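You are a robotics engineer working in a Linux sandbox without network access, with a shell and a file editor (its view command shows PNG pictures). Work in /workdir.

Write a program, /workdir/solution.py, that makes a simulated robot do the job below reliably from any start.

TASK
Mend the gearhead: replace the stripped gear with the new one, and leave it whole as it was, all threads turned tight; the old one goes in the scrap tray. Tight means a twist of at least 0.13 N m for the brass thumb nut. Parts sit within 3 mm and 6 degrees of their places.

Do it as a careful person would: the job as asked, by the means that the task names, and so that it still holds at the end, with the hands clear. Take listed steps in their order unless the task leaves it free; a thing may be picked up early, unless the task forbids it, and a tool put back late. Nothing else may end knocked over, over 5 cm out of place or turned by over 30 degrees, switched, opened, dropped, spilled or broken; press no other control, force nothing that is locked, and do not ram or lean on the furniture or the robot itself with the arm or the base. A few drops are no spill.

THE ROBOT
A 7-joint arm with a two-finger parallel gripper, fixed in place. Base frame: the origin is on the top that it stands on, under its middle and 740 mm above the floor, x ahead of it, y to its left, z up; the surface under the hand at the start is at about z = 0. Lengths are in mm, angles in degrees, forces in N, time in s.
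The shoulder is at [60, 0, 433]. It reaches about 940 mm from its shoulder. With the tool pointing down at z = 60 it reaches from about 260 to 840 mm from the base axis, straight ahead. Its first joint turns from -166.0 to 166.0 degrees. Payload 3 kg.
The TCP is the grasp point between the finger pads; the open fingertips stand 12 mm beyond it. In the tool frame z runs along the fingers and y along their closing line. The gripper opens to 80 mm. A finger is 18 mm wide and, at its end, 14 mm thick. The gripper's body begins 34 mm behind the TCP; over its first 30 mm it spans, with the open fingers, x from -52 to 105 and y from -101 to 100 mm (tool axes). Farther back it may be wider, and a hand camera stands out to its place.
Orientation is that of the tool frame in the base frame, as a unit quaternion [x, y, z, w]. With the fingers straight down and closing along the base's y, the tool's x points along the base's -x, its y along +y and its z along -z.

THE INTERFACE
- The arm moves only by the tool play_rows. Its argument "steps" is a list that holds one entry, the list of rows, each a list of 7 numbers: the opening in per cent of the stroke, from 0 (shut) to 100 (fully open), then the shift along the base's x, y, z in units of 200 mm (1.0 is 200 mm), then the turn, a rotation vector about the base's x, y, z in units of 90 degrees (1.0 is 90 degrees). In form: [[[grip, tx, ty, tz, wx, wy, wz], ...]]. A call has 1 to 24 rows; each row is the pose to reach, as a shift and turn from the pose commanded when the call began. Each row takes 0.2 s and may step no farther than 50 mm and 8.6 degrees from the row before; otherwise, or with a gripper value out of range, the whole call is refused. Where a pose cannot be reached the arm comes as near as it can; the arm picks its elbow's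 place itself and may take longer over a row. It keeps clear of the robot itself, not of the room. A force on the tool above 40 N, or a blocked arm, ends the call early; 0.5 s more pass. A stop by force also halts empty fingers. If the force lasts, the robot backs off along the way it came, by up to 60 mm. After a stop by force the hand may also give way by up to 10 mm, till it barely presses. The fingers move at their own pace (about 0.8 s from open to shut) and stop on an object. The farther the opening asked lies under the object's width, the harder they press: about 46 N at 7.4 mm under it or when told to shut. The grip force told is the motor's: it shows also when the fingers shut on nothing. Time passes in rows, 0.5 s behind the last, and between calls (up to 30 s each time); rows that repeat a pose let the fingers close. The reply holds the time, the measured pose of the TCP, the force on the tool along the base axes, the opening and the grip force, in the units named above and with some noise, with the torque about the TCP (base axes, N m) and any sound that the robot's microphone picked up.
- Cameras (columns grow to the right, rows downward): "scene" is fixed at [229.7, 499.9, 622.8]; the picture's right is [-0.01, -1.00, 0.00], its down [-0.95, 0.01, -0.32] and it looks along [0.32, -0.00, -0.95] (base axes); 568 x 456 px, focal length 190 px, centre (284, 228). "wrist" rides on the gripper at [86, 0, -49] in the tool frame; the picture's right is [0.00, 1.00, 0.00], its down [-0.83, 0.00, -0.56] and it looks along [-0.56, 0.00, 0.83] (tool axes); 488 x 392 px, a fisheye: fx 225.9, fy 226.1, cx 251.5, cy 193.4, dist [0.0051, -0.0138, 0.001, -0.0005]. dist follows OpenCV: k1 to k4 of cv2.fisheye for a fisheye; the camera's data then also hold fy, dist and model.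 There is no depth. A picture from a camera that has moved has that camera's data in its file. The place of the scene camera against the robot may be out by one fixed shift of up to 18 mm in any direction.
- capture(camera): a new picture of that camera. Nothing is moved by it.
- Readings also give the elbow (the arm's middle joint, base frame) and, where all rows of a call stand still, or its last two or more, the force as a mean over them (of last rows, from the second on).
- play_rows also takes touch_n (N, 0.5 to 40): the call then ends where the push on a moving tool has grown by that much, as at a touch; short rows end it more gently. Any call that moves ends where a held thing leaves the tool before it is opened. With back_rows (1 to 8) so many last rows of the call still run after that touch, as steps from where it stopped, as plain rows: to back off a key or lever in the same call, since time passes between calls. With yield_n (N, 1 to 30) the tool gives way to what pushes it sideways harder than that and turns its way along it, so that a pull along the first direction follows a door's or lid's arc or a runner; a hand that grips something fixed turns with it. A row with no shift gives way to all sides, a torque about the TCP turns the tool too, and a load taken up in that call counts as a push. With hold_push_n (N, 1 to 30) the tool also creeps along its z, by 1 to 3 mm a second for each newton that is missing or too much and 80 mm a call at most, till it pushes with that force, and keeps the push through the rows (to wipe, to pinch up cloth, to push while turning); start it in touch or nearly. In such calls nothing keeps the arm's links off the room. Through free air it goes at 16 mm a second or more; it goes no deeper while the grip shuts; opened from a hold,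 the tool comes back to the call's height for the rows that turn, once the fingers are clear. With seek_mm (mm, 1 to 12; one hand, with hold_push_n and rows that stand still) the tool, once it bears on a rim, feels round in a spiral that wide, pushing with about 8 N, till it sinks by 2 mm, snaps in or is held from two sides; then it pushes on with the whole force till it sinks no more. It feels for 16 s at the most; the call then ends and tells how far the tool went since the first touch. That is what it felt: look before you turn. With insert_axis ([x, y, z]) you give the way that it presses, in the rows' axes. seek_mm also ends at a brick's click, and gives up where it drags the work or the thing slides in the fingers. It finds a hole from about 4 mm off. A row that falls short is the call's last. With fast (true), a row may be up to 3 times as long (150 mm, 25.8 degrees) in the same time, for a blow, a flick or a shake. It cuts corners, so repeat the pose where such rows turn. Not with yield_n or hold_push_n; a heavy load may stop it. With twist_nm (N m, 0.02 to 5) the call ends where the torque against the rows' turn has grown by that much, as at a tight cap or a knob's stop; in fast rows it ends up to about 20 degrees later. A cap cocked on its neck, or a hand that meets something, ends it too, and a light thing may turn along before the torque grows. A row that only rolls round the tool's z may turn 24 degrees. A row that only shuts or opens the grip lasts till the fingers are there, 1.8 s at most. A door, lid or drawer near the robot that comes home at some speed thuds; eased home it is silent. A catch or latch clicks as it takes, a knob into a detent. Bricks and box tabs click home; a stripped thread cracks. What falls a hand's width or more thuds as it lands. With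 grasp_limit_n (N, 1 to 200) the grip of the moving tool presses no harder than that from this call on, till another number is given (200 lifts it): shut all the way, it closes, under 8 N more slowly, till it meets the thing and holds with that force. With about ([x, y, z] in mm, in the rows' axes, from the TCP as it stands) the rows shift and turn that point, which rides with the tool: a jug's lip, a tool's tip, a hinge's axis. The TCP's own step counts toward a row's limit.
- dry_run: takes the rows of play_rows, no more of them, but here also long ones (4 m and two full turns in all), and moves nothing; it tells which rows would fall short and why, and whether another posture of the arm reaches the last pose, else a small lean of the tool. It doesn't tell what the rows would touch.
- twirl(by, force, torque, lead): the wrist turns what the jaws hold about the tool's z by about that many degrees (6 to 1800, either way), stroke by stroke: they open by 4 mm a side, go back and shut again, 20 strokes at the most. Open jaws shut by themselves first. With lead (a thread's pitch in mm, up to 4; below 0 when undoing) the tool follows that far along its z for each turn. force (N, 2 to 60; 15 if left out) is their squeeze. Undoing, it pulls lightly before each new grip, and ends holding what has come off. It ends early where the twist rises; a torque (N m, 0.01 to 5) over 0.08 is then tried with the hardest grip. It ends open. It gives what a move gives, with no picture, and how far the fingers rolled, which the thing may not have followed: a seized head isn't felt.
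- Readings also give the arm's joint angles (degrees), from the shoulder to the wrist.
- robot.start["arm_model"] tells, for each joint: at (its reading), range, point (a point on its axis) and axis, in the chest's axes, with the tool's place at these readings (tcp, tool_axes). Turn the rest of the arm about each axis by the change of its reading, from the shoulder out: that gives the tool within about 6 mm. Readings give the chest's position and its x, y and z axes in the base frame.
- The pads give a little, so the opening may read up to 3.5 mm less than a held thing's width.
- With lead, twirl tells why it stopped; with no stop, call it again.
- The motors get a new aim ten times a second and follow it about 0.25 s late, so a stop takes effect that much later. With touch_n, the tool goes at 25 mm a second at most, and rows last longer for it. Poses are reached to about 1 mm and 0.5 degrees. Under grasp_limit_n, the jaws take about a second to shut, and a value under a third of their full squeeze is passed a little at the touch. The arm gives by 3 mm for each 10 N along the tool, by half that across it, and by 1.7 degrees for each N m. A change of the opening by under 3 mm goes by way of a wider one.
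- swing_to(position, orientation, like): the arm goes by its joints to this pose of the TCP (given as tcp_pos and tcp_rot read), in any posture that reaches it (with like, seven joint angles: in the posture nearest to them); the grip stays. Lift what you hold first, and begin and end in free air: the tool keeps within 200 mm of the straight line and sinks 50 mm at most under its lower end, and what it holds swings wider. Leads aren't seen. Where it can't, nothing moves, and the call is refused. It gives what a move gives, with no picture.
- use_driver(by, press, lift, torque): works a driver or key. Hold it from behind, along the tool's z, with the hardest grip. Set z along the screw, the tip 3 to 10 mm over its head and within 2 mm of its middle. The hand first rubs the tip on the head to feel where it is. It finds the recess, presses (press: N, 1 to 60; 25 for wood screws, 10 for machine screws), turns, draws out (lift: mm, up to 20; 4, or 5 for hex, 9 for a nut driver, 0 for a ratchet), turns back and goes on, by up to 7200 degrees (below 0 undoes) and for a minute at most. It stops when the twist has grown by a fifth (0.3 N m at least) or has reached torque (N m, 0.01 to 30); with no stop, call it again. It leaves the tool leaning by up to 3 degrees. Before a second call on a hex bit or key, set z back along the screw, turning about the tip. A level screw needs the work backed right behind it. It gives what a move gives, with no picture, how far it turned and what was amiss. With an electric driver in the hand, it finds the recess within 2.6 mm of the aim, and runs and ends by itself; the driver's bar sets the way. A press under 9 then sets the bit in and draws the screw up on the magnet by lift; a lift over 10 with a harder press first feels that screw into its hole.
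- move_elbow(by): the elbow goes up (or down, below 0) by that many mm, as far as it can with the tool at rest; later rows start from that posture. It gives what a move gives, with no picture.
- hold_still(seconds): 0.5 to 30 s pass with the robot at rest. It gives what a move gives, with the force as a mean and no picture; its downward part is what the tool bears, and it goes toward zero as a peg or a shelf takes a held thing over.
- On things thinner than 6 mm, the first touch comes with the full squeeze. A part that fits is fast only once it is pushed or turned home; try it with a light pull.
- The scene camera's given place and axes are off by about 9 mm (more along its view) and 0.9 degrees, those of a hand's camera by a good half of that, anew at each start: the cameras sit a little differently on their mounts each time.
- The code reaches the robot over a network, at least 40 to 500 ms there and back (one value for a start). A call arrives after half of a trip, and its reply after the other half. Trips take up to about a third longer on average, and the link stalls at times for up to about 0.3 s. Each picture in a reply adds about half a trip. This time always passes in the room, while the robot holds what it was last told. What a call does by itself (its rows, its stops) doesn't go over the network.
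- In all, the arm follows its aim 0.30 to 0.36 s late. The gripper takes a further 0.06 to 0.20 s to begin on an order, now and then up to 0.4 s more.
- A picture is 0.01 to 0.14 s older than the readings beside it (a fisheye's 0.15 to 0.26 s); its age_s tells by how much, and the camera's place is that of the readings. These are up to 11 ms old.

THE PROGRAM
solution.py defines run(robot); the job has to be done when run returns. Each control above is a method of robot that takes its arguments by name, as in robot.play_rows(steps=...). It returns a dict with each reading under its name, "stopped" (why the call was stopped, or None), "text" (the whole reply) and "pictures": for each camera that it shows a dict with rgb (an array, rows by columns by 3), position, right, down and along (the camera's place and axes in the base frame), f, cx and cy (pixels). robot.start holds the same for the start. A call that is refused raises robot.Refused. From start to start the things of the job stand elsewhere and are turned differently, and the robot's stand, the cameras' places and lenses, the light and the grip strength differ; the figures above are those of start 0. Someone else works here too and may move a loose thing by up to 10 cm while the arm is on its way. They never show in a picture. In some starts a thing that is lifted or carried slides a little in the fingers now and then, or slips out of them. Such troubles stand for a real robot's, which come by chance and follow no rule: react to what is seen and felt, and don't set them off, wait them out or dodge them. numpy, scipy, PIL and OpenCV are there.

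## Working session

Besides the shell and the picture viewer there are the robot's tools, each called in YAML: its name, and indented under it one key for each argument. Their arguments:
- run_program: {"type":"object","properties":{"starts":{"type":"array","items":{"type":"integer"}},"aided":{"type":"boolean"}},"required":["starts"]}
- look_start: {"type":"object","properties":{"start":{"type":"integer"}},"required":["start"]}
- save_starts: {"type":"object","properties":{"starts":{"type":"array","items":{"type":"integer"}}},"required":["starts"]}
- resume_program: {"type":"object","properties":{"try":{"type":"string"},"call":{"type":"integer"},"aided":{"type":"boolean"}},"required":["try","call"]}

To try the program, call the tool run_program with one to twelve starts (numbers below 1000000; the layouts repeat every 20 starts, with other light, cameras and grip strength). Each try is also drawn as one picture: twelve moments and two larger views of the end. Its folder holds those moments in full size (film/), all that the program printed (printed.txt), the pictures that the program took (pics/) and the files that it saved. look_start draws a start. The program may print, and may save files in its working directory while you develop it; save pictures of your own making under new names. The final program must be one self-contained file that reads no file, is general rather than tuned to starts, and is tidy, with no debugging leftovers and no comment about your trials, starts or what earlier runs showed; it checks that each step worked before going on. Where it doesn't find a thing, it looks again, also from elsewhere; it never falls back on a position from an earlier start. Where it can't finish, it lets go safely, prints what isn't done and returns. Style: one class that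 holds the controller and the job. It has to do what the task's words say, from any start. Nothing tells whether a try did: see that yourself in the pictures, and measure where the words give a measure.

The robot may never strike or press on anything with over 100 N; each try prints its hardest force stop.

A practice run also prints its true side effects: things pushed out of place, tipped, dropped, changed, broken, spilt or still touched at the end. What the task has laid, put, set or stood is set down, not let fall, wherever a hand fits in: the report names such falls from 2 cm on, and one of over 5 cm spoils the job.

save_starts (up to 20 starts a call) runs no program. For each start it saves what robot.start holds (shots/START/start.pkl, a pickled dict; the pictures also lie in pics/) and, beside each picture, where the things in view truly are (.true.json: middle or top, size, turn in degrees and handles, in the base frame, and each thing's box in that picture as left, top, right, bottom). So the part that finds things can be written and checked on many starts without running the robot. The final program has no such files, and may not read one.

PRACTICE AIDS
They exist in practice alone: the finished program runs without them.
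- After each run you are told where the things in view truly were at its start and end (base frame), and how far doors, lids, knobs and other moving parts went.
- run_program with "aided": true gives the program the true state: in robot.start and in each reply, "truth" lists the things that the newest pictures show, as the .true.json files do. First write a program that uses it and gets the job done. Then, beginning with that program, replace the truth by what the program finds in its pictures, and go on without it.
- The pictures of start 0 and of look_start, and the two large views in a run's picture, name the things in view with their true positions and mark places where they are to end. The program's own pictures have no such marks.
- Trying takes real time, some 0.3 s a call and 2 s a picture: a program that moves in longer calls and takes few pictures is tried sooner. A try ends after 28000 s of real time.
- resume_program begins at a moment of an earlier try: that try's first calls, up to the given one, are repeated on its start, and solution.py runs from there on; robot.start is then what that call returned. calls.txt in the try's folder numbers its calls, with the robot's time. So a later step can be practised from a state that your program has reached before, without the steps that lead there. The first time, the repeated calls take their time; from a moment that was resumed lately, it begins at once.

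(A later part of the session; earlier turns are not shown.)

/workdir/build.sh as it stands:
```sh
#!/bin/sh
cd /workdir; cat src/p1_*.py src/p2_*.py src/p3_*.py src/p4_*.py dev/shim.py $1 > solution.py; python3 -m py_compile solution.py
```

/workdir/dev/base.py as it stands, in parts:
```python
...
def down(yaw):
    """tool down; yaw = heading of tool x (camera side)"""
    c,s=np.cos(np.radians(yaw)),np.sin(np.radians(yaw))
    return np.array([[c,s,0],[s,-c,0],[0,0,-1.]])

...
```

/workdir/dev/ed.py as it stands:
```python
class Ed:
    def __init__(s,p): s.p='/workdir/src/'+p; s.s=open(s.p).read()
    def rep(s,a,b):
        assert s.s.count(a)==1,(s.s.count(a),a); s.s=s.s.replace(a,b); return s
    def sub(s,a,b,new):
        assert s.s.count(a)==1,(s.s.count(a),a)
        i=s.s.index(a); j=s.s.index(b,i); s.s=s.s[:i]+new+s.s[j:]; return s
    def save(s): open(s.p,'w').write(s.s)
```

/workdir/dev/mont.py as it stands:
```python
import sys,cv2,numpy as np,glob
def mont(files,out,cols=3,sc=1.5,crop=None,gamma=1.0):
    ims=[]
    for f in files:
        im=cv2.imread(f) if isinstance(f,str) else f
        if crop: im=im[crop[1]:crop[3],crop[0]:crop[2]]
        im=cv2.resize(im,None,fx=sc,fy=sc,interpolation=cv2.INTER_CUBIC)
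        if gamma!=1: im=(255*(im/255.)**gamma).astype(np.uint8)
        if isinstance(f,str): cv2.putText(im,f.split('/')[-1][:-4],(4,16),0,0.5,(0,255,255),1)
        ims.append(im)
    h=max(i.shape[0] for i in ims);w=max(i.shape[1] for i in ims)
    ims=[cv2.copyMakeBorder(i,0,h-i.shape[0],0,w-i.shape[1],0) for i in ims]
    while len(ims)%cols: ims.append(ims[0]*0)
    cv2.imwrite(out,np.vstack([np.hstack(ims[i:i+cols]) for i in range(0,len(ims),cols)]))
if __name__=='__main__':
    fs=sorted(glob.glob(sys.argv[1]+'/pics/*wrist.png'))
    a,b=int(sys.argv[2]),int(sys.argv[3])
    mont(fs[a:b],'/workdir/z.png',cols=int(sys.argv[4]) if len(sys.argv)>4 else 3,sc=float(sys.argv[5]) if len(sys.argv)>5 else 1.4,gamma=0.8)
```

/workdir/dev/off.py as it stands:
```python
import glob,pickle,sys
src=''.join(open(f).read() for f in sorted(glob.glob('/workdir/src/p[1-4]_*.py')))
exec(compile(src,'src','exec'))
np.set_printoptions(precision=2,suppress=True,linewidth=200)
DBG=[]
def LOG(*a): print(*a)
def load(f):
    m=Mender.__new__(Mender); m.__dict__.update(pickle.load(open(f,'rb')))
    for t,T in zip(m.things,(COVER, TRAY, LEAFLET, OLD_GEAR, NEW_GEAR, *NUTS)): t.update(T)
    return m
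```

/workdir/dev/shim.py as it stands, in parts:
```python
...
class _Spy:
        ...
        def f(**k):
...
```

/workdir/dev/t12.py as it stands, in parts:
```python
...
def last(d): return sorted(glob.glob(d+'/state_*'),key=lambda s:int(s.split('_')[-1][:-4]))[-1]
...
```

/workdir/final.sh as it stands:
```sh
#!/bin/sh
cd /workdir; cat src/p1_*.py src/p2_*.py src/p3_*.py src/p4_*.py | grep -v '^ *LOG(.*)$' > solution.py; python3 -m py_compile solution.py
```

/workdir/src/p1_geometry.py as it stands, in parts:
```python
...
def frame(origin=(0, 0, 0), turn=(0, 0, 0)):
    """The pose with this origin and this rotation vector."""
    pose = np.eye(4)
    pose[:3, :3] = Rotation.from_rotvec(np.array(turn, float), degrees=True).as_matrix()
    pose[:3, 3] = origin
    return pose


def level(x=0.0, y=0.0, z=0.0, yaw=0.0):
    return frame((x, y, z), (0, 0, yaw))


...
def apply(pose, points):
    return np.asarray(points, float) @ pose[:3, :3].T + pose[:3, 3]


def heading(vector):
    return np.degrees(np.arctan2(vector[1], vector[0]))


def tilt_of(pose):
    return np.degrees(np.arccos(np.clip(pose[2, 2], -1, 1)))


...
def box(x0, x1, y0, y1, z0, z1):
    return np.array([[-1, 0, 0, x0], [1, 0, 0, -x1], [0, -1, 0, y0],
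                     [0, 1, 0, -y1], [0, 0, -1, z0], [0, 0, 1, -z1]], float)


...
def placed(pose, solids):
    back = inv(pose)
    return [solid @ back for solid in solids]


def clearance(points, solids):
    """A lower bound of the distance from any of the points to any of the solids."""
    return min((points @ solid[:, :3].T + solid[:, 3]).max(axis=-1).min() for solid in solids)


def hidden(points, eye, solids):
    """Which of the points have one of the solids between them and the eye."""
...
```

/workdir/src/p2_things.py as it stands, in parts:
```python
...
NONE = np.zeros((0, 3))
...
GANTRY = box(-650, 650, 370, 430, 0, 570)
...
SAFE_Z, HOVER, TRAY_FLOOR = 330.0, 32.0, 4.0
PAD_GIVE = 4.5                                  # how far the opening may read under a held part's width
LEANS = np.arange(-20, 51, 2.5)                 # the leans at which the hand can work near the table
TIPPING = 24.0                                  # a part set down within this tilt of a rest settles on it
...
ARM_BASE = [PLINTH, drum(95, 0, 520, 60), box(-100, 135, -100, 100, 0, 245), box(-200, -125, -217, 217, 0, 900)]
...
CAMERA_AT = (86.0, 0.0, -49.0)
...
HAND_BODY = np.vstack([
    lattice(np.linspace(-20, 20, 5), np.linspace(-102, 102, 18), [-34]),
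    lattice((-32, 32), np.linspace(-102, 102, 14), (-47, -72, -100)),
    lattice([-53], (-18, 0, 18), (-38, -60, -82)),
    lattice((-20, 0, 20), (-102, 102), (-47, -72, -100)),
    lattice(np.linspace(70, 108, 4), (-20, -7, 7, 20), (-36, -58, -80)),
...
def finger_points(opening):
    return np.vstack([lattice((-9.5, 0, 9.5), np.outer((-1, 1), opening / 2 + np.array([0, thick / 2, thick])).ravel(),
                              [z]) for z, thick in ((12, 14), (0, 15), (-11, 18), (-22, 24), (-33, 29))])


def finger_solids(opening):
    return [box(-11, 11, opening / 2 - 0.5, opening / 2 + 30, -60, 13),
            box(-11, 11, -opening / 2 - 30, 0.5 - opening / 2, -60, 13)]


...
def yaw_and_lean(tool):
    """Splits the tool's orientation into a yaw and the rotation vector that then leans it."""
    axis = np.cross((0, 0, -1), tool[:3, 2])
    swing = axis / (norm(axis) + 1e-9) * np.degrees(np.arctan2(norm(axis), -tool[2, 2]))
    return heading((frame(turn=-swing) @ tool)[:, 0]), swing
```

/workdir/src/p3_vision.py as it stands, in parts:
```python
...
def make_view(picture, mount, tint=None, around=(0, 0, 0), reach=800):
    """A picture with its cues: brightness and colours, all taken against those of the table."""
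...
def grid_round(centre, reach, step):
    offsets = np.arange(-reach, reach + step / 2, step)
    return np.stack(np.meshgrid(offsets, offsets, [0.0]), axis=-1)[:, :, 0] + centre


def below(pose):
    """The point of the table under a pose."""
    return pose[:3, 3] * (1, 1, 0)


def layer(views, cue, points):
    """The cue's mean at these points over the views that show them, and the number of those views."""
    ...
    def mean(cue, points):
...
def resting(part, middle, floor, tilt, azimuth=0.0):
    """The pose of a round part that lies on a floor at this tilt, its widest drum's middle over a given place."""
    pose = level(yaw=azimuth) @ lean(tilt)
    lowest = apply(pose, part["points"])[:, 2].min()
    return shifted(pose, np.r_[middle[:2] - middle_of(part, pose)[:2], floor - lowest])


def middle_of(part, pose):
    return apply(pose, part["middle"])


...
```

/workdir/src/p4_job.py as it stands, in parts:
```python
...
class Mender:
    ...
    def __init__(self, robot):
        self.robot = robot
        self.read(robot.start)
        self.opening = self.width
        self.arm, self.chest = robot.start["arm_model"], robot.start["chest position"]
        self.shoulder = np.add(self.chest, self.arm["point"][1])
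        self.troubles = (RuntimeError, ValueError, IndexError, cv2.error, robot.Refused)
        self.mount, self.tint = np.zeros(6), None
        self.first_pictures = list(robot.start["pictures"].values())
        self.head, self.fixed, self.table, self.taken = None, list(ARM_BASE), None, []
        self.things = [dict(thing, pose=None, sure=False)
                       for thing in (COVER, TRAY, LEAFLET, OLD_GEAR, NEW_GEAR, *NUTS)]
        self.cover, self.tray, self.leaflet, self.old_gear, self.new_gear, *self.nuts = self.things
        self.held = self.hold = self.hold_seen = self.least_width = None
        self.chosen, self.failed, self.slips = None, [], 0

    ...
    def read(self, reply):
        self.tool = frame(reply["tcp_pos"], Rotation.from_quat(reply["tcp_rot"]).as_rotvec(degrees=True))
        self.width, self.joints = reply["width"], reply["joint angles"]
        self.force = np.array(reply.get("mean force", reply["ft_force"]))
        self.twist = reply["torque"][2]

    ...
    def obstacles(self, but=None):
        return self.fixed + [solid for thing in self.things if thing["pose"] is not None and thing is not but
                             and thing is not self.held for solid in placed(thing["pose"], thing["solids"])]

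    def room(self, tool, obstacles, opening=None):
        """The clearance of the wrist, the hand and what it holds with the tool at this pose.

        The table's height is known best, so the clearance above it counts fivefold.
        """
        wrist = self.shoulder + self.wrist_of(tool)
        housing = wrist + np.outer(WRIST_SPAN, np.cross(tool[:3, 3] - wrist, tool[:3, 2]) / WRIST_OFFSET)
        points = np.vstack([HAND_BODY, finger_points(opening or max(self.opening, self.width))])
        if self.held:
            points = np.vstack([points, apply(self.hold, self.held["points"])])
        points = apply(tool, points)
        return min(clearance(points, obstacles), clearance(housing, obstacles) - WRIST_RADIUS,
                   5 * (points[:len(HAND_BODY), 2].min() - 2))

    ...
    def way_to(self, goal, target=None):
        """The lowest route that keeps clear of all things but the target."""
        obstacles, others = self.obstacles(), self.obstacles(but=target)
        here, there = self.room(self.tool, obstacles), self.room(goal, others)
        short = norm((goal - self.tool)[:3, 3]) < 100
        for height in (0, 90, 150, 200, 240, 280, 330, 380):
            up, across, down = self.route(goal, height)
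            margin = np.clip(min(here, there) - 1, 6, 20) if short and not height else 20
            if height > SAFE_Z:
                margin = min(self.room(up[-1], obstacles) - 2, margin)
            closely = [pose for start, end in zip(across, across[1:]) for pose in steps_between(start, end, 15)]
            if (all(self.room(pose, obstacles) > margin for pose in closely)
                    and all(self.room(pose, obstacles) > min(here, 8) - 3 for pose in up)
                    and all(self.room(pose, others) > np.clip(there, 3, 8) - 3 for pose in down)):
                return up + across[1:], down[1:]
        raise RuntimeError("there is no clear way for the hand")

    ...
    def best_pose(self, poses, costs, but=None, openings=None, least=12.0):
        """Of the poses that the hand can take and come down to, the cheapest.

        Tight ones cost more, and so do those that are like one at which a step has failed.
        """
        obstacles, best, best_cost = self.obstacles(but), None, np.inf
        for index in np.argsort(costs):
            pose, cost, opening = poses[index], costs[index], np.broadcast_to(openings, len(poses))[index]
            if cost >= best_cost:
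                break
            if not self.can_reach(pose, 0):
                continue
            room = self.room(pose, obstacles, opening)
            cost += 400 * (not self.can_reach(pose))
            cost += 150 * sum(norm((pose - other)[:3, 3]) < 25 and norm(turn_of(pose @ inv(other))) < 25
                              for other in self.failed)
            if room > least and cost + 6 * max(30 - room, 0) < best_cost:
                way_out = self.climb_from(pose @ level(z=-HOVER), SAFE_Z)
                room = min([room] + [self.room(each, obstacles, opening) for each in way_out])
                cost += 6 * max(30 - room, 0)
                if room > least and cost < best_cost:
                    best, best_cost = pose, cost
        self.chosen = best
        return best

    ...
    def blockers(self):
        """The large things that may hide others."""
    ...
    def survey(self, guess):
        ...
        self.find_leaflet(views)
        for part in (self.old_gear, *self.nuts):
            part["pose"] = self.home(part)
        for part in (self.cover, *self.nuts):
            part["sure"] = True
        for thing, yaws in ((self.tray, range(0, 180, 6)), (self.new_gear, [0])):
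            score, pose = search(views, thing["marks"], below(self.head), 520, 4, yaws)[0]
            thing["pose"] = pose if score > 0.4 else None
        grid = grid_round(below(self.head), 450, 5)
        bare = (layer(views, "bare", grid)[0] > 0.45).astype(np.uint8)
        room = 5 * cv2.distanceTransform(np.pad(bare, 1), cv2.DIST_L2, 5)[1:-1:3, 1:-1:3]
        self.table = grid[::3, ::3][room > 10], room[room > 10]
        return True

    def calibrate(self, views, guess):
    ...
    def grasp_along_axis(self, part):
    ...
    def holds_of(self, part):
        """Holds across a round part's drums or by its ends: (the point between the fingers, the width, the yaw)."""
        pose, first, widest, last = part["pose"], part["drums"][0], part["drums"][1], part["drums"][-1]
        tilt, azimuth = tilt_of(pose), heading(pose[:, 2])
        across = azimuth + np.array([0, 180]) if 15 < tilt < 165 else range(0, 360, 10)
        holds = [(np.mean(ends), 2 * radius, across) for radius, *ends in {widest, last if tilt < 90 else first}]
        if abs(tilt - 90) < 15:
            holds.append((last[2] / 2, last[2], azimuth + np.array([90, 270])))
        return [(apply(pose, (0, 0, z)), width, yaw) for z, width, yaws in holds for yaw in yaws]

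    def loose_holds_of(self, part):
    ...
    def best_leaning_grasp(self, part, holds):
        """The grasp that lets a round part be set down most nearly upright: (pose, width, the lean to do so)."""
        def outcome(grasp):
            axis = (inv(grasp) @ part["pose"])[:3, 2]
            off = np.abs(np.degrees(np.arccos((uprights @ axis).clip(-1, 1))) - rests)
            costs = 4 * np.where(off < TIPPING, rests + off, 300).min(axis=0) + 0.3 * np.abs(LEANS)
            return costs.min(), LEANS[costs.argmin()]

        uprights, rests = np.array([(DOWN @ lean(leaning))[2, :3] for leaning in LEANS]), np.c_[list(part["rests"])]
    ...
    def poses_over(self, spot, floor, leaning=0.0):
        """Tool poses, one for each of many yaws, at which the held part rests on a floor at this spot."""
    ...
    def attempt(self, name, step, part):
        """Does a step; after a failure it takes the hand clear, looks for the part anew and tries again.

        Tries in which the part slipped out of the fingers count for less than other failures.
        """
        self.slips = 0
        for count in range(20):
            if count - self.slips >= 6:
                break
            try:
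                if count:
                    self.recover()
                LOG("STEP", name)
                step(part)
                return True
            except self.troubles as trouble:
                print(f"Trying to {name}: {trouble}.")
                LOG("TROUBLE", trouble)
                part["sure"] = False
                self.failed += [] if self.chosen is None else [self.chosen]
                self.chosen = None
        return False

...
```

```bash
cd /workdir && cat > dev/t31.py <<'E'
import sys; sys.path.insert(0,'dev')
exec(open('dev/off.py').read())
from mont import mont
def survey_views(run):
    L=pickle.load(open(run+'/log.pkl','rb'))
    st=sorted(glob.glob(run+'/state_*.pkl'),key=lambda f:int(f.split('_')[-1][:-4]))[1]
    m=load(st); vs=[]
    n=next(i for i,e in enumerate(L) if e['head'] is not None)
    for e in L[n-3:n+3]:
        v=make_view(e['pic'],m.mount,m.tint,below(m.head),250); v.update(blockers=m.blockers(),fingers=placed(e['tool'],finger_solids(e['width']))); vs.append(v)
    return m,vs
if __name__=='__main__':
  ims=[]
  for r in sys.argv[1:]:
    m,vs=survey_views('runs/'+r)
    grid=grid_round(below(m.head),450,3)
    b,c=layer(vs,'bare',grid); br=layer(vs,'bright',grid)[0]
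    ims+=[cv2.cvtColor((b*255).astype(np.uint8),cv2.COLOR_GRAY2BGR),cv2.cvtColor(((br*0.5+0.5).clip(0,1)*255).astype(np.uint8),cv2.COLOR_GRAY2BGR)]
  mont(ims,'z.png',cols=4,sc=1.2,gamma=1)
E
python3 dev/t31.py 038_start200 038_start201 038_start202 038_start203 038_start206 038_start213
```

```text
(no output)
```

View /workdir/z.png

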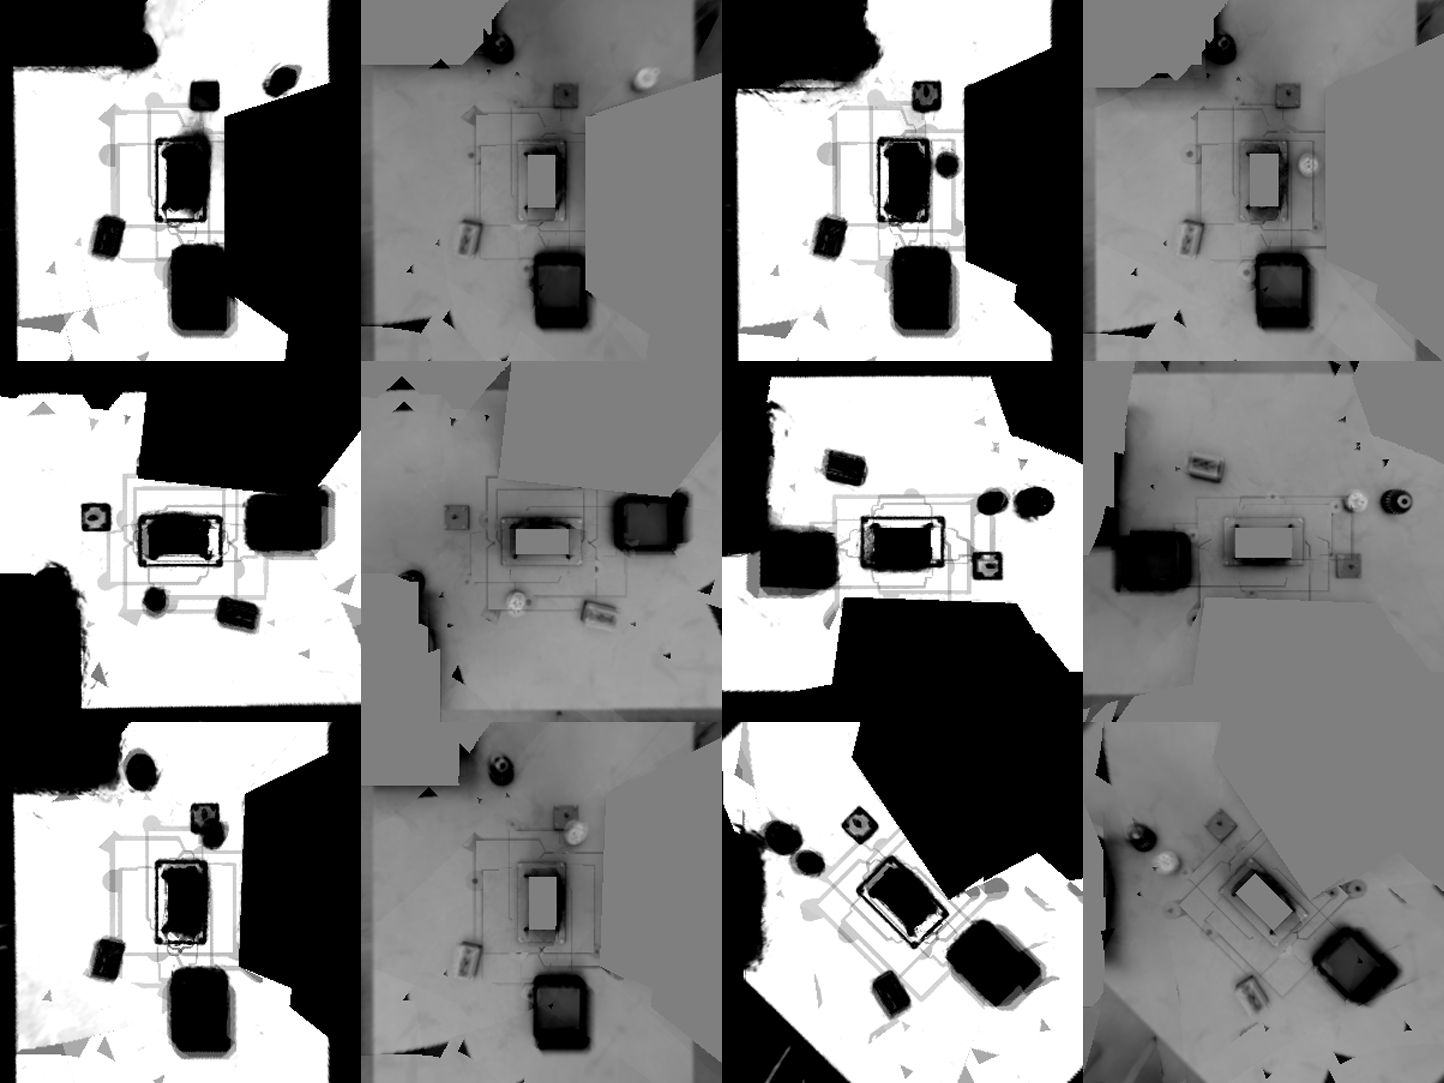

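```bash
cd /workdir && cp -r src src_038 && cat > /tmp/e.py <<'E'
import sys; sys.path.insert(0,'dev')
from ed import Ed
e=Ed('p4_job.py')
e.rep('''                margin = min(self.room(up[-1], obstacles) - 2, margin)
''','''                margin = min(self.room(up[-1], obstacles) - 2, self.room(down[0], obstacles) - 2, margin)
''')
e.rep('''        self.head, self.fixed, self.table, self.taken = None, list(ARM_BASE), None, []
''','''        self.head, self.fixed, self.table, self.clutter, self.taken = None, list(ARM_BASE), None, [], []
''')
e.rep('''        grid = grid_round(below(self.head), 450, 5)
        bare = (layer(views, "bare", grid)[0] > 0.45).astype(np.uint8)
        room = 5 * cv2.distanceTransform(np.pad(bare, 1), cv2.DIST_L2, 5)[1:-1:3, 1:-1:3]
        self.table = grid[::3, ::3][room > 10], room[room > 10]
        return True
''','''        self.map_table(views)
        return True

    def map_table(self, views):
        """Notes the bare places of the table with the room round each, and a low box for each stray thing on it."""
        grid = grid_round(below(self.head), 450, 3)
        bare, shown = layer(views, "bare", grid)
        room = 3 * cv2.distanceTransform(np.pad(bare > 0.45, 1).astype(np.uint8), cv2.DIST_L2, 5)[1:-1:5, 1:-1:5]
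        self.table = grid[::5, ::5][room > 10], room[room > 10]
        stray = (shown > 0) & (np.maximum(bare, layer(views, "bare", grid + (0, 0, CLUTTER_Z))[0]) < 0.4)
        for solid in self.obstacles():
            stray &= ((grid + (0, 0, 11)) @ solid[:, :3].T + solid[:, 3]).max(axis=-1) > 8
        for outline in cv2.findContours(stray.astype(np.uint8), cv2.RETR_EXTERNAL, cv2.CHAIN_APPROX_NONE)[0]:
            middle, sides, yaw = cv2.minAreaRect(grid[outline[:, 0, 1], outline[:, 0, 0], :2].astype(np.float32))
            x, y = np.divide(sides, 2) - 1
            if 10 < min(x, y) and max(x, y) < 52:
                self.clutter += placed(level(*middle, 0, yaw), [box(-x, x, -y, y, -50, CLUTTER_Z)])
''')
e.rep('''        Tight ones cost more, and so do those that are like one at which a step has failed.
''','''        Tight ones cost more, and so do those that may touch clutter or are like one at which a step has failed.
''')
e.rep('''            cost += 150 * sum(norm((pose - other)[:3, 3]) < 25''','''            cost += 150 * max(4 - clearance(apply(pose, self.hand_points(opening)), self.clutter), 0)
            cost += 150 * sum(norm((pose - other)[:3, 3]) < 25''')
e.rep('''    def room(self, tool, obstacles, opening=None):
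''','''    def hand_points(self, opening=None):
        """Points on the hand's body, its fingers and what they hold, in the tool's frame."""
        held = apply(self.hold, self.held["points"]) if self.held else NONE
        return np.vstack([HAND_BODY, finger_points(opening or max(self.opening, self.width)), held])

    def room(self, tool, obstacles, opening=None):
''')
e.rep('''        points = np.vstack([HAND_BODY, finger_points(opening or max(self.opening, self.width))])
        if self.held:
            points = np.vstack([points, apply(self.hold, self.held["points"])])
        points = apply(tool, points)
''','''        points = apply(tool, self.hand_points(opening))
''')
e.rep('''            holds.append((last[2] / 2, last[2], azimuth + np.array([90, 270])))
''','''            holds.append((last[2] / 2, last[2], azimuth + np.array([90, 270])))
            holds += [(z, 2 * widest[0], across) for z in widest[1:]]
''')
e.rep('''            axis = (inv(grasp) @ part["pose"])[:3, 2]
            off = np.abs(np.degrees(np.arccos((uprights @ axis).clip(-1, 1))) - rests)
            costs = 4 * np.where(off < TIPPING, rests + off, 300).min(axis=0) + 0.3 * np.abs(LEANS)
            return costs.min(), LEANS[costs.argmin()]
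''','''            hold = inv(grasp) @ part["pose"]
            off = np.abs(np.degrees(np.arccos((uprights @ hold[:3, 2]).clip(-1, 1))) - rests)
            spare = (HAND_BODY @ uprights.T).min(axis=0) - (apply(hold, part["points"]) @ uprights.T).min(axis=0)
            costs = 4 * np.where((off < TIPPING) & (spare > 6.3), rests + off, 300).min(axis=0) + 0.3 * np.abs(LEANS)
            unseen = hidden(apply(part["pose"], part["points"]), apply(grasp @ level(z=-HOVER), CAMERA_AT), self.clutter)
            return costs.min() + 5 * abs(middle_of(part, hold)[0]) + 400 * unseen.mean(), LEANS[costs.argmin()]
''')
e.rep('if count - self.slips >= 6:','if count - self.slips >= 8:')
e.save()
e=Ed('p1_geometry.py')
e.rep('''    return min((points @ solid[:, :3].T + solid[:, 3]).max(axis=-1).min() for solid in solids)''','''    return min(((points @ solid[:, :3].T + solid[:, 3]).max(axis=-1).min() for solid in solids), default=np.inf)''').save()
e=Ed('p2_things.py')
e.rep('''PAD_GIVE = 4.5 ''','''CLUTTER_Z = 21.0                                # the height that stray things on the table are taken to have
PAD_GIVE = 4.5 ''').save()
E
python3 /tmp/e.py && sed -i 's/    return m$/    m.__dict__.setdefault("clutter",[]); return m/' dev/off.py && cat > dev/t32.py <<'E'
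import sys,time,json; sys.path.insert(0,'dev')
exec(open('dev/t31.py').read().split("if __name__")[0])
for r in sys.argv[1:]:
    m,vs=survey_views('runs/'+r); m.clutter=[]; t=time.time(); m.map_table(vs); t=time.time()-t
    out=[]
    for s in m.clutter:
        hx,hy=-(s[0,3]+s[1,3])/2,-(s[2,3]+s[3,3])/2
        c=s[1,:2]*(s[0,3]-s[1,3])/2+s[3,:2]*(s[2,3]-s[3,3])/2
        out.append('(%.0f,%.0f %.0fx%.0f %.0f)'%(*c,2*hx,2*hy,heading(s[1])))
    n=int(r.split('start')[1])%20
    d=json.load(open('shots/%d/pics/000_scene.true.json'%n)); d=d if isinstance(d,list) else d.get('things',d)
    print(r[4:],'%.1fs'%t,*out,'|',[(t['centre'][:2],t['yaw']) for t in d if 'block' in t['name'] or 'worm' in t['name']])
E
python3 dev/t32.py 038_start200 038_start201 038_start202 038_start203 038_start206 038_start213 038_start214 038_start215 038_start216 038_start219 035_start44 035_start45 035_start48 035_start49 035_start51 035_start52 035_start57
```

```text
start200 1.0s (96,614 57x90 13) (325,279 58x61 90) | [([90.0, 620.0], -77.0)]
start201 0.9s (96,565 58x87 13) (324,232 58x58 90) | []
start202 1.0s (516,-98 89x57 11) (194,-310 22x22 90) | []
start203 1.0s (784,122 64x73 63) (334,46 89x59 11) | []
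start206 1.0s (146,616 57x88 13) (376,281 55x55 90) (222,165 72x68 81) | [([220.0, 160.0], -77.0)]
start213 1.0s (927,474 37x34 90) (467,262 89x56 58) (124,158 99x59 84) (394,-124 39x70 87) (66,-386 40x40 90) | [([467.0, 269.0], -122.0)]
start214 1.1s (-4,613 58x92 13) (227,276 58x64 90) | [([-10.0, 620.0], -77.0)]
start215 1.1s (95,568 58x85 14) (323,232 58x64 90) | []
start216 1.1s (784,223 64x70 45) (334,145 90x59 9) | [([330.0, 140.0], 13.0)]
start219 1.1s (96,615 57x92 13) (327,281 55x64 90) | [([90.0, 620.0], -77.0)]
start44 1.1s (146,569 58x82 13) | [([220.0, 110.0], -77.0)]
start45 1.1s (146,514 57x88 14) (368,190 71x39 39) | []
start48 1.1s (926,472 37x37 90) (467,259 90x56 58) (121,132 53x71 72) (379,-124 58x22 28) (66,-390 34x40 90) | []
start49 1.1s (96,614 57x91 13) (326,278 52x61 90) | [([170.0, 160.0], -77.0)]
start51 1.1s (971,589 26x53 45) (502,367 91x58 59) (240,-7 68x70 45) (430,-34 55x64 45) (140,-97 98x26 60) | [([233.0, -7.0], -122.0)]
start52 1.1s (97,615 57x91 13) (328,279 52x58 90) | [([90.0, 620.0], -77.0)]
start57 1.1s (145,564 56x89 13) (222,116 74x66 45) | [([140.0, 570.0], -77.0)]
```

```bash
cd /workdir && python3 - <<'E'
import sys; sys.path.insert(0,'dev')
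from ed import Ed
Ed('p4_job.py').rep("150 * max(4 - clearance(","60 * max(2 - clearance(").save()
E
cat > dev/t33.py <<'E'
import sys,time,json; sys.path.insert(0,'dev')
exec(open('dev/t31.py').read().split("if __name__")[0])
m,vs=survey_views('runs/038_start201'); m.clutter=[]; m.map_table(vs); cl=m.clutter
true=placed(level(90,570,0,-77),[box(-40,40,-25,25,0,20)])
m=load('runs/038_start210/state_384.pkl'); m.clutter=cl; m.failed=[]
nut=m.nuts[1]; print(nut['pose'][:3,3],nut['pose'][:3,2])
for i in range(4):
    t=time.time(); g,w,l=m.best_leaning_grasp(nut,m.holds_of(nut))
    print(np.round(yaw_and_lean(g)[0]),yaw_and_lean(g)[1].round(),w,l,apply(inv(nut['pose']),g[:3,3]),'true clear %.1f'%clearance(apply(g,m.hand_points(w+14)),true),'%.1fs'%(time.time()-t))
    m.failed.append(g)
# gear cases
for st in (125,165):
  m=load('runs/038_start210/state_%d.pkl'%st); m.clutter=cl
  ge=m.new_gear
  for pose in (resting(ge,np.array([-50.,470]),0,90,30), resting(ge,np.array([-22.,434]),0,42,2.5),resting(ge,np.array([-22.,434]),0,139,182.5)):
    ge['pose']=pose; m.held=None
    g,w,l=m.best_leaning_grasp(ge,m.holds_of(ge))
    m.held=ge; m.hold=inv(g)@pose; m.opening=0; m.width=w
    P=m.poses_over(np.array([-45,429.,0]),0,l)[0]
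    print(round(tilt_of(pose)),np.round(yaw_and_lean(g)[0]),yaw_and_lean(g)[1].round(),w,l,'room',round(m.room(P,[GANTRY])),'tilt after',round(tilt_of(P@m.hold)))
m=load('runs/038_start201/state_174.pkl'); m.clutter=cl; m.failed=[]
g=m.grasp_along_axis(m.cover); m.opening=46; print([len(x) for x in m.way_to(g@level(z=-HOVER),m.cover)])
E
python3 dev/t33.py
```

```text
[143.43 578.4    9.8 ] [-0.94 -0.34  0.  ]
20.0 [ 3. -7.  0.] 19.6 7.5 [-5.95  0.   10.78] true clear 5.0 0.8s
-160.0 [0. 0. 0.] 19.6 0.0 [-6.  0. 10.] true clear 5.7 0.9s
20.0 [ 3. -7.  0.] 19.6 7.5 [-5.95  0.   10.78] true clear 5.0 0.8s
20.0 [ 12. -33.   0.] 19.6 35.0 [-8.19  0.   15.74] true clear -0.8 0.8s
90 30.0 [-10.  17.   0.] 44.4 47.5 room -58 tilt after 23
42 3.0 [  1. -12.   0.] 44.4 45.0 room -57 tilt after 10
139 2.0 [  2. -45.   0.] 44.4 -5.0 room -29 tilt after 89
90 30.0 [-10.  17.   0.] 44.4 47.5 room -58 tilt after 23
42 3.0 [  1. -12.   0.] 44.4 45.0 room -57 tilt after 10
139 2.0 [  2. -45.   0.] 44.4 -5.0 room -29 tilt after 89
[9, 10]
```

```bash
cd /workdir && sed -i 's/m.room(P,\[GANTRY\])/m.room(P,[PLINTH])/' dev/t33.py && python3 dev/t33.py | sed -n 6,8p; ./build.sh; ./final.sh; awk 'length>120' solution.py | wc -l; ./build.sh
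```

```text
90 30.0 [-10.  17.   0.] 44.4 47.5 room 26 tilt after 23
42 3.0 [  1. -12.   0.] 44.4 45.0 room 36 tilt after 10
139 2.0 [  2. -45.   0.] 44.4 -5.0 room 78 tilt after 89
1
```

```bash
cd /workdir && python3 - <<'E'
import sys; sys.path.insert(0,'dev')
from ed import Ed
Ed('p4_job.py').rep('''            unseen = hidden(apply(part["pose"], part["points"]), apply(grasp @ level(z=-HOVER), CAMERA_AT), self.clutter)
''','''            eye = apply(grasp @ level(z=-HOVER), CAMERA_AT)
            unseen = hidden(apply(part["pose"], part["points"]), eye, self.clutter)
''').save()
E
./final.sh; awk 'length>120' solution.py | wc -l; ./build.sh
```

```text
0
```

run_program:
  starts: [220,221,222,223,224,225,226,227,228,229,230,231]

```text
start 220: the program ran to its end; ended at 678 s after 311 calls; force stops 0; side effects: none; picture: runs/039_start220/film.png
truly, at the start (base frame, mm): steel output gear middle [270.0, 457.0, 134.0], turned -90.0 degrees; new gear middle [509.0, 240.0, 17.0], turned -29.0 degrees; gearhead cover middle [270.0, 480.0, 130.0], turned -90.0 degrees; brass thumb nut middle [297.0, 536.0, 153.0], turned -90.0 degrees; brass thumb nut middle [243.0, 424.0, 153.0], turned -90.0 degrees; scrap tray top [310.0, 730.0, 4.0], turned -90.0 degrees; gearhead case middle [270.0, 480.0, 83.0], turned -90.0 degrees; mounting block middle [90.0, 620.0, 10.0], turned -77.0 degrees; leaflet middle [483.0, 536.0, 133.0], turned -90.0 degrees
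truly, at the end (base frame, mm): steel output gear middle [269.0, 456.0, 134.0], turned -91.0 degrees; gearhead cover middle [270.0, 480.0, 130.0], turned -91.0 degrees; brass thumb nut middle [297.0, 536.0, 153.0], turned 23.0 degrees; brass thumb nut middle [243.0, 424.0, 153.0], turned -114.0 degrees; stripped gear middle [310.0, 710.0, 21.0], turned -45.0 degrees; scrap tray top [310.0, 730.0, 4.0], turned -90.0 degrees; gearhead case middle [270.0, 480.0, 83.0], turned -90.0 degrees; leaflet middle [483.0, 536.0, 133.0], turned -90.0 degrees; dirty worm wheel middle [170.0, 160.0, 14.0], turned -77.0 degrees; mounting block middle [90.0, 620.0, 10.0], turned -77.0 degrees
A thumb nut is tight at 0.31 N m.
Trying to tighten the first thumb nut: the thumb nut is not home.
A thumb nut is tight at 0.32 N m.
A thumb nut is tight at 0.30 N m.
The gearhead is mended.
sim 678 s, real 1244 s, cpu 27

start 221: the program ran to its end; ended at 708 s after 285 calls; force stops 0; side effects: none; picture: runs/039_start221/film.png
truly, at the start (base frame, mm): steel output gear middle [270.0, 407.0, 134.0], turned -90.0 degrees; new gear middle [378.0, 393.0, 17.0], turned 160.0 degrees; gearhead cover middle [270.0, 430.0, 130.0], turned -90.0 degrees; brass thumb nut middle [297.0, 486.0, 153.0], turned -90.0 degrees; brass thumb nut middle [243.0, 374.0, 153.0], turned -90.0 degrees; scrap tray top [310.0, 680.0, 4.0], turned -90.0 degrees; leaflet middle [527.0, 412.0, 133.0], turned -90.0 degrees; gearhead case middle [270.0, 430.0, 83.0], turned -90.0 degrees
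truly, at the end (base frame, mm): steel output gear middle [271.0, 407.0, 134.0], turned -89.0 degrees; gearhead cover middle [271.0, 430.0, 130.0], turned -90.0 degrees; brass thumb nut middle [297.0, 486.0, 153.0], turned -65.0 degrees; brass thumb nut middle [243.0, 374.0, 153.0], turned -14.0 degrees; stripped gear middle [309.0, 679.0, 21.0], turned -151.0 degrees; scrap tray top [310.0, 680.0, 4.0], turned -90.0 degrees; gearhead case middle [270.0, 430.0, 83.0], turned -90.0 degrees; leaflet middle [527.0, 412.0, 133.0], turned -90.0 degrees; dirty worm wheel middle [170.0, 110.0, 14.0], turned -77.0 degrees; mounting block middle [90.0, 570.0, 10.0], turned -77.0 degrees
A thumb nut is tight at 0.29 N m.
A thumb nut is tight at 0.25 N m.
The gearhead is mended.
sim 708 s, real 1233 s, cpu 30

start 222: the program ran to its end; ended at 631 s after 284 calls; force stops 0; side effects: none; picture: runs/039_start222/film.png
truly, at the start (base frame, mm): steel output gear middle [356.0, -270.0, 134.0], turned 180.0 degrees; new gear middle [320.0, -124.0, 17.0], turned 149.0 degrees; gearhead cover middle [380.0, -270.0, 130.0], turned 180.0 degrees; brass thumb nut middle [436.0, -297.0, 153.0], turned 180.0 degrees; brass thumb nut middle [324.0, -243.0, 153.0], turned 180.0 degrees; scrap tray top [630.0, -310.0, 4.0], turned 180.0 degrees; gearhead case middle [380.0, -270.0, 83.0], turned 180.0 degrees; mounting block middle [520.0, -90.0, 10.0], turned -167.0 degrees
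truly, at the end (base frame, mm): steel output gear middle [356.0, -269.0, 134.0], turned -180.0 degrees; gearhead cover middle [380.0, -270.0, 130.0], turned 180.0 degrees; brass thumb nut middle [436.0, -297.0, 153.0], turned -129.0 degrees; brass thumb nut middle [324.0, -243.0, 153.0], turned 38.0 degrees; stripped gear middle [628.0, -310.0, 21.0], turned 120.0 degrees; scrap tray top [630.0, -310.0, 4.0], turned 180.0 degrees; gearhead case middle [380.0, -270.0, 83.0], turned 180.0 degrees; leaflet middle [499.0, -506.0, 133.0], turned -174.0 degrees; dirty worm wheel middle [60.0, -170.0, 14.0], turned -167.0 degrees; mounting block middle [520.0, -90.0, 10.0], turned -167.0 degrees
A thumb nut is tight at 0.29 N m.
A thumb nut is tight at 0.28 N m.
The gearhead is mended.
sim 631 s, real 1176 s, cpu 23

start 223: the program ran to its end; ended at 715 s after 306 calls; force stops 0; side effects: none; picture: runs/039_start223/film.png
truly, at the start (base frame, mm): steel output gear middle [493.0, 220.0, 134.0], turned 0.0 degrees; new gear middle [689.0, 122.0, 17.0], turned 161.0 degrees; gearhead cover middle [470.0, 220.0, 130.0], turned 0.0 degrees; brass thumb nut middle [414.0, 247.0, 153.0], turned 0.0 degrees; brass thumb nut middle [526.0, 193.0, 153.0], turned 0.0 degrees; scrap tray top [220.0, 260.0, 4.0], turned 0.0 degrees; gearhead case middle [470.0, 220.0, 83.0], turned 0.0 degrees; scrap tray middle [220.0, 260.0, 20.0], turned 0.0 degrees
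truly, at the end (base frame, mm): steel output gear middle [493.0, 220.0, 134.0], turned 0.0 degrees; gearhead cover middle [471.0, 220.0, 130.0], turned 0.0 degrees; brass thumb nut middle [414.0, 248.0, 153.0], turned 85.0 degrees; brass thumb nut middle [526.0, 194.0, 153.0], turned -130.0 degrees; stripped gear middle [220.0, 263.0, 21.0], turned 0.0 degrees; scrap tray top [220.0, 260.0, 4.0], turned 0.0 degrees; gearhead case middle [470.0, 221.0, 83.0], turned 0.0 degrees; leaflet middle [535.0, 469.0, 133.0], turned 2.0 degrees; mounting block middle [330.0, 40.0, 10.0], turned 13.0 degrees; dirty worm wheel middle [790.0, 120.0, 14.0], turned 13.0 degrees; scrap tray middle [220.0, 260.0, 20.0], turned 0.0 degrees
A thumb nut is tight at 0.29 N m.
Trying to tighten the second thumb nut: the thumb nut is not where it was.
A thumb nut is tight at 0.28 N m.
The gearhead is mended.
sim 715 s, real 1222 s, cpu 27

start 224: the program ran to its end; ended at 603 s after 266 calls; force stops 0; side effects: none; picture: runs/039_start224/film.png
truly, at the start (base frame, mm): steel output gear middle [320.0, 407.0, 134.0], turned -90.0 degrees; new gear middle [267.0, 262.0, 17.0], turned 131.0 degrees; gearhead cover middle [320.0, 430.0, 130.0], turned -90.0 degrees; brass thumb nut middle [347.0, 486.0, 153.0], turned -90.0 degrees; brass thumb nut middle [293.0, 374.0, 153.0], turned -90.0 degrees; scrap tray top [360.0, 680.0, 4.0], turned -90.0 degrees; gearhead case middle [320.0, 430.0, 83.0], turned -90.0 degrees; mounting block middle [140.0, 570.0, 10.0], turned -77.0 degrees; leaflet middle [537.0, 348.0, 133.0], turned -93.0 degrees
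truly, at the end (base frame, mm): steel output gear middle [320.0, 407.0, 134.0], turned -90.0 degrees; gearhead cover middle [319.0, 431.0, 130.0], turned -90.0 degrees; brass thumb nut middle [347.0, 486.0, 153.0], turned -19.0 degrees; brass thumb nut middle [293.0, 374.0, 153.0], turned 35.0 degrees; stripped gear middle [359.0, 683.0, 21.0], turned -30.0 degrees; scrap tray top [360.0, 680.0, 4.0], turned -90.0 degrees; gearhead case middle [320.0, 430.0, 83.0], turned -90.0 degrees; leaflet middle [537.0, 348.0, 133.0], turned -93.0 degrees; dirty worm wheel middle [220.0, 110.0, 14.0], turned -77.0 degrees; mounting block middle [140.0, 570.0, 10.0], turned -77.0 degrees
A thumb nut is tight at 0.24 N m.
A thumb nut is tight at 0.24 N m.
The gearhead is mended.
sim 603 s, real 1055 s, cpu 23

start 225: the program ran to its end; ended at 623 s after 271 calls; force stops 0; side effects: none; picture: runs/039_start225/film.png
truly, at the start (base frame, mm): steel output gear middle [320.0, 357.0, 134.0], turned -90.0 degrees; new gear middle [140.0, 403.0, 17.0], turned -42.0 degrees; gearhead cover middle [320.0, 380.0, 130.0], turned -90.0 degrees; brass thumb nut middle [347.0, 436.0, 153.0], turned -90.0 degrees; brass thumb nut middle [293.0, 324.0, 153.0], turned -90.0 degrees; scrap tray top [360.0, 630.0, 4.0], turned -90.0 degrees; gearhead case middle [320.0, 380.0, 83.0], turned -90.0 degrees; mounting block middle [140.0, 520.0, 10.0], turned -77.0 degrees; leaflet middle [580.0, 427.0, 133.0], turned -90.0 degrees; scrap tray middle [360.0, 630.0, 20.0], turned -90.0 degrees
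truly, at the end (base frame, mm): steel output gear middle [320.0, 356.0, 134.0], turned -90.0 degrees; gearhead cover middle [319.0, 380.0, 130.0], turned -90.0 degrees; brass thumb nut middle [347.0, 436.0, 153.0], turned -82.0 degrees; brass thumb nut middle [293.0, 324.0, 153.0], turned 112.0 degrees; stripped gear middle [359.0, 627.0, 21.0], turned -30.0 degrees; scrap tray top [360.0, 630.0, 4.0], turned -90.0 degrees; gearhead case middle [320.0, 380.0, 83.0], turned -90.0 degrees; leaflet middle [580.0, 427.0, 133.0], turned -90.0 degrees; dirty worm wheel middle [220.0, 60.0, 14.0], turned -77.0 degrees; mounting block middle [140.0, 520.0, 10.0], turned -77.0 degrees
A thumb nut is tight at 0.29 N m.
A thumb nut is tight at 0.26 N m.
The gearhead is mended.
sim 623 s, real 1176 s, cpu 23

start 226: the program ran to its end; ended at 812 s after 374 calls; force stops 0; side effects: none; picture: runs/039_start226/film.png
truly, at the start (base frame, mm): steel output gear middle [320.0, 457.0, 134.0], turned -90.0 degrees; new gear middle [399.0, 318.0, 18.0], turned -73.0 degrees; gearhead cover middle [320.0, 480.0, 130.0], turned -90.0 degrees; brass thumb nut middle [347.0, 536.0, 153.0], turned -90.0 degrees; brass thumb nut middle [293.0, 424.0, 153.0], turned -90.0 degrees; scrap tray top [360.0, 730.0, 4.0], turned -90.0 degrees; leaflet middle [576.0, 426.0, 133.0], turned -88.0 degrees; gearhead case middle [320.0, 480.0, 83.0], turned -90.0 degrees; dirty worm wheel middle [220.0, 160.0, 14.0], turned -77.0 degrees
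truly, at the end (base frame, mm): steel output gear middle [320.0, 456.0, 134.0], turned -90.0 degrees; gearhead cover middle [320.0, 479.0, 130.0], turned -90.0 degrees; brass thumb nut middle [347.0, 536.0, 153.0], turned 70.0 degrees; brass thumb nut middle [293.0, 424.0, 153.0], turned -125.0 degrees; stripped gear middle [366.0, 707.0, 21.0], turned 15.0 degrees; scrap tray top [360.0, 730.0, 4.0], turned -90.0 degrees; gearhead case middle [320.0, 480.0, 83.0], turned -90.0 degrees; leaflet middle [576.0, 426.0, 133.0], turned -88.0 degrees; dirty worm wheel middle [220.0, 160.0, 14.0], turned -77.0 degrees; mounting block middle [140.0, 620.0, 10.0], turned -77.0 degrees
Trying to take off the second thumb nut: the thumb nut has left the fingers.
A thumb nut is tight at 0.25 N m.
A thumb nut is tight at 0.24 N m.
The gearhead is mended.
sim 812 s, real 1409 s, cpu 28

start 227: the program ran to its end; ended at 602 s after 261 calls; force stops 0; side effects: none; picture: runs/039_start227/film.png
truly, at the start (base frame, mm): steel output gear middle [220.0, 457.0, 134.0], turned -90.0 degrees; new gear middle [332.0, 577.0, 17.0], turned -176.0 degrees; gearhead cover middle [220.0, 480.0, 130.0], turned -90.0 degrees; brass thumb nut middle [247.0, 536.0, 153.0], turned -90.0 degrees; brass thumb nut middle [193.0, 424.0, 153.0], turned -90.0 degrees; scrap tray top [260.0, 730.0, 4.0], turned -90.0 degrees; leaflet middle [483.0, 473.0, 133.0], turned -89.0 degrees; gearhead case middle [220.0, 480.0, 83.0], turned -90.0 degrees
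truly, at the end (base frame, mm): steel output gear middle [219.0, 456.0, 134.0], turned -90.0 degrees; gearhead cover middle [219.0, 479.0, 130.0], turned -91.0 degrees; brass thumb nut middle [247.0, 536.0, 153.0], turned 134.0 degrees; brass thumb nut middle [193.0, 424.0, 153.0], turned 91.0 degrees; stripped gear middle [260.0, 708.0, 21.0], turned -75.0 degrees; scrap tray top [260.0, 730.0, 4.0], turned -90.0 degrees; gearhead case middle [220.0, 480.0, 83.0], turned -90.0 degrees; leaflet middle [483.0, 473.0, 133.0], turned -89.0 degrees; dirty worm wheel middle [120.0, 160.0, 14.0], turned -77.0 degrees; mounting block middle [40.0, 620.0, 10.0], turned -77.0 degrees
A thumb nut is tight at 0.27 N m.
A thumb nut is tight at 0.25 N m.
The gearhead is mended.
sim 602 s, real 1083 s, cpu 25

start 228: the program ran to its end; ended at 612 s after 264 calls; force stops 0; side effects: none; picture: runs/039_start228/film.png
truly, at the start (base frame, mm): steel output gear middle [478.0, 26.0, 134.0], turned -135.0 degrees; new gear middle [395.0, 160.0, 17.0], turned 84.0 degrees; gearhead cover middle [495.0, 43.0, 130.0], turned -135.0 degrees; brass thumb nut middle [554.0, 63.0, 153.0], turned -135.0 degrees; brass thumb nut middle [436.0, 22.0, 153.0], turned -135.0 degrees; scrap tray top [700.0, 191.0, 4.0], turned -135.0 degrees; leaflet middle [642.0, -120.0, 133.0], turned -135.0 degrees
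truly, at the end (base frame, mm): steel output gear middle [478.0, 26.0, 134.0], turned -135.0 degrees; gearhead cover middle [494.0, 43.0, 130.0], turned -135.0 degrees; brass thumb nut middle [553.0, 63.0, 153.0], turned -113.0 degrees; brass thumb nut middle [436.0, 22.0, 153.0], turned 37.0 degrees; stripped gear middle [699.0, 192.0, 21.0], turned -90.0 degrees; scrap tray top [700.0, 191.0, 4.0], turned -135.0 degrees; gearhead case middle [494.0, 43.0, 83.0], turned -135.0 degrees; leaflet middle [642.0, -120.0, 133.0], turned -135.0 degrees; dirty worm wheel middle [198.0, -113.0, 14.0], turned -122.0 degrees; mounting block middle [467.0, 269.0, 10.0], turned -122.0 degrees
A thumb nut is tight at 0.27 N m.
A thumb nut is tight at 0.24 N m.
The gearhead is mended.
sim 612 s, real 1170 s, cpu 24

start 229: the program ran to its end; ended at 850 s after 374 calls; force stops 0; side effects: none; picture: runs/039_start229/film.png
truly, at the start (base frame, mm): steel output gear middle [270.0, 457.0, 134.0], turned -90.0 degrees; new gear middle [379.0, 404.0, 17.0], turned -127.0 degrees; gearhead cover middle [270.0, 480.0, 130.0], turned -90.0 degrees; brass thumb nut middle [297.0, 536.0, 153.0], turned -90.0 degrees; brass thumb nut middle [243.0, 424.0, 153.0], turned -90.0 degrees; scrap tray top [310.0, 730.0, 4.0], turned -90.0 degrees; dirty worm wheel middle [170.0, 160.0, 14.0], turned -77.0 degrees
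truly, at the end (base frame, mm): steel output gear middle [270.0, 456.0, 134.0], turned -90.0 degrees; gearhead cover middle [270.0, 480.0, 130.0], turned -90.0 degrees; brass thumb nut middle [297.0, 536.0, 153.0], turned 29.0 degrees; brass thumb nut middle [243.0, 424.0, 153.0], turned -154.0 degrees; stripped gear middle [310.0, 706.0, 21.0], turned -75.0 degrees; scrap tray top [310.0, 730.0, 4.0], turned -90.0 degrees; gearhead case middle [270.0, 480.0, 83.0], turned -90.0 degrees; leaflet middle [534.0, 492.0, 133.0], turned -90.0 degrees; dirty worm wheel middle [170.0, 160.0, 14.0], turned -77.0 degrees; mounting block middle [90.0, 620.0, 10.0], turned -77.0 degrees
Trying to take off the second thumb nut: the thumb nut has left the fingers.
Trying to fit the new gear: the new gear has left the fingers.
Trying to fit the new gear: the new gear has left the fingers.
A thumb nut is tight at 0.28 N m.
A thumb nut is tight at 0.30 N m.
The gearhead is mended.
sim 850 s, real 1384 s, cpu 36

start 230: the program ran to its end; ended at 637 s after 282 calls; force stops 0; side effects: none; picture: runs/039_start230/film.png
truly, at the start (base frame, mm): steel output gear middle [270.0, 407.0, 134.0], turned -90.0 degrees; new gear middle [263.0, 153.0, 17.0], turned -99.0 degrees; gearhead cover middle [270.0, 430.0, 130.0], turned -90.0 degrees; brass thumb nut middle [297.0, 486.0, 153.0], turned -90.0 degrees; brass thumb nut middle [243.0, 374.0, 153.0], turned -90.0 degrees; scrap tray top [310.0, 680.0, 4.0], turned -90.0 degrees; gearhead case middle [270.0, 430.0, 83.0], turned -90.0 degrees; mounting block middle [90.0, 570.0, 10.0], turned -77.0 degrees
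truly, at the end (base frame, mm): steel output gear middle [269.0, 406.0, 134.0], turned -90.0 degrees; gearhead cover middle [270.0, 430.0, 130.0], turned -91.0 degrees; brass thumb nut middle [297.0, 486.0, 153.0], turned 47.0 degrees; brass thumb nut middle [243.0, 374.0, 153.0], turned 1.0 degrees; stripped gear middle [310.0, 679.0, 21.0], turned -150.0 degrees; scrap tray top [310.0, 680.0, 4.0], turned -90.0 degrees; gearhead case middle [270.0, 430.0, 83.0], turned -90.0 degrees; leaflet middle [525.0, 367.0, 133.0], turned -91.0 degrees; dirty worm wheel middle [170.0, 110.0, 14.0], turned -77.0 degrees; mounting block middle [90.0, 570.0, 10.0], turned -77.0 degrees
A thumb nut is tight at 0.30 N m.
A thumb nut is tight at 0.30 N m.
The gearhead is mended.
sim 637 s, real 1153 s, cpu 27

start 231: the program ran to its end; ended at 596 s after 264 calls; force stops 0; side effects: none; picture: runs/039_start231/film.png
truly, at the start (base frame, mm): steel output gear middle [514.0, 132.0, 134.0], turned -135.0 degrees; new gear middle [430.0, 278.0, 17.0], turned 101.0 degrees; gearhead cover middle [530.0, 148.0, 130.0], turned -135.0 degrees; brass thumb nut middle [589.0, 169.0, 153.0], turned -135.0 degrees; brass thumb nut middle [472.0, 128.0, 153.0], turned -135.0 degrees; scrap tray top [735.0, 297.0, 4.0], turned -135.0 degrees; leaflet middle [646.0, -36.0, 133.0], turned -137.0 degrees; gearhead case middle [530.0, 148.0, 83.0], turned -135.0 degrees; dirty worm wheel middle [233.0, -7.0, 14.0], turned -122.0 degrees
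truly, at the end (base frame, mm): steel output gear middle [513.0, 132.0, 134.0], turned -135.0 degrees; gearhead cover middle [530.0, 148.0, 130.0], turned -136.0 degrees; brass thumb nut middle [589.0, 169.0, 153.0], turned 57.0 degrees; brass thumb nut middle [471.0, 128.0, 153.0], turned -17.0 degrees; stripped gear middle [734.0, 296.0, 21.0], turned -76.0 degrees; scrap tray top [735.0, 297.0, 4.0], turned -135.0 degrees; gearhead case middle [530.0, 148.0, 83.0], turned -135.0 degrees; leaflet middle [646.0, -36.0, 133.0], turned -137.0 degrees; dirty worm wheel middle [233.0, -7.0, 14.0], turned -122.0 degrees; mounting block middle [502.0, 375.0, 10.0], turned -122.0 degrees
A thumb nut is tight at 0.31 N m.
A thumb nut is tight at 0.32 N m.
The gearhead is mended.
sim 596 s, real 1061 s, cpu 24
```

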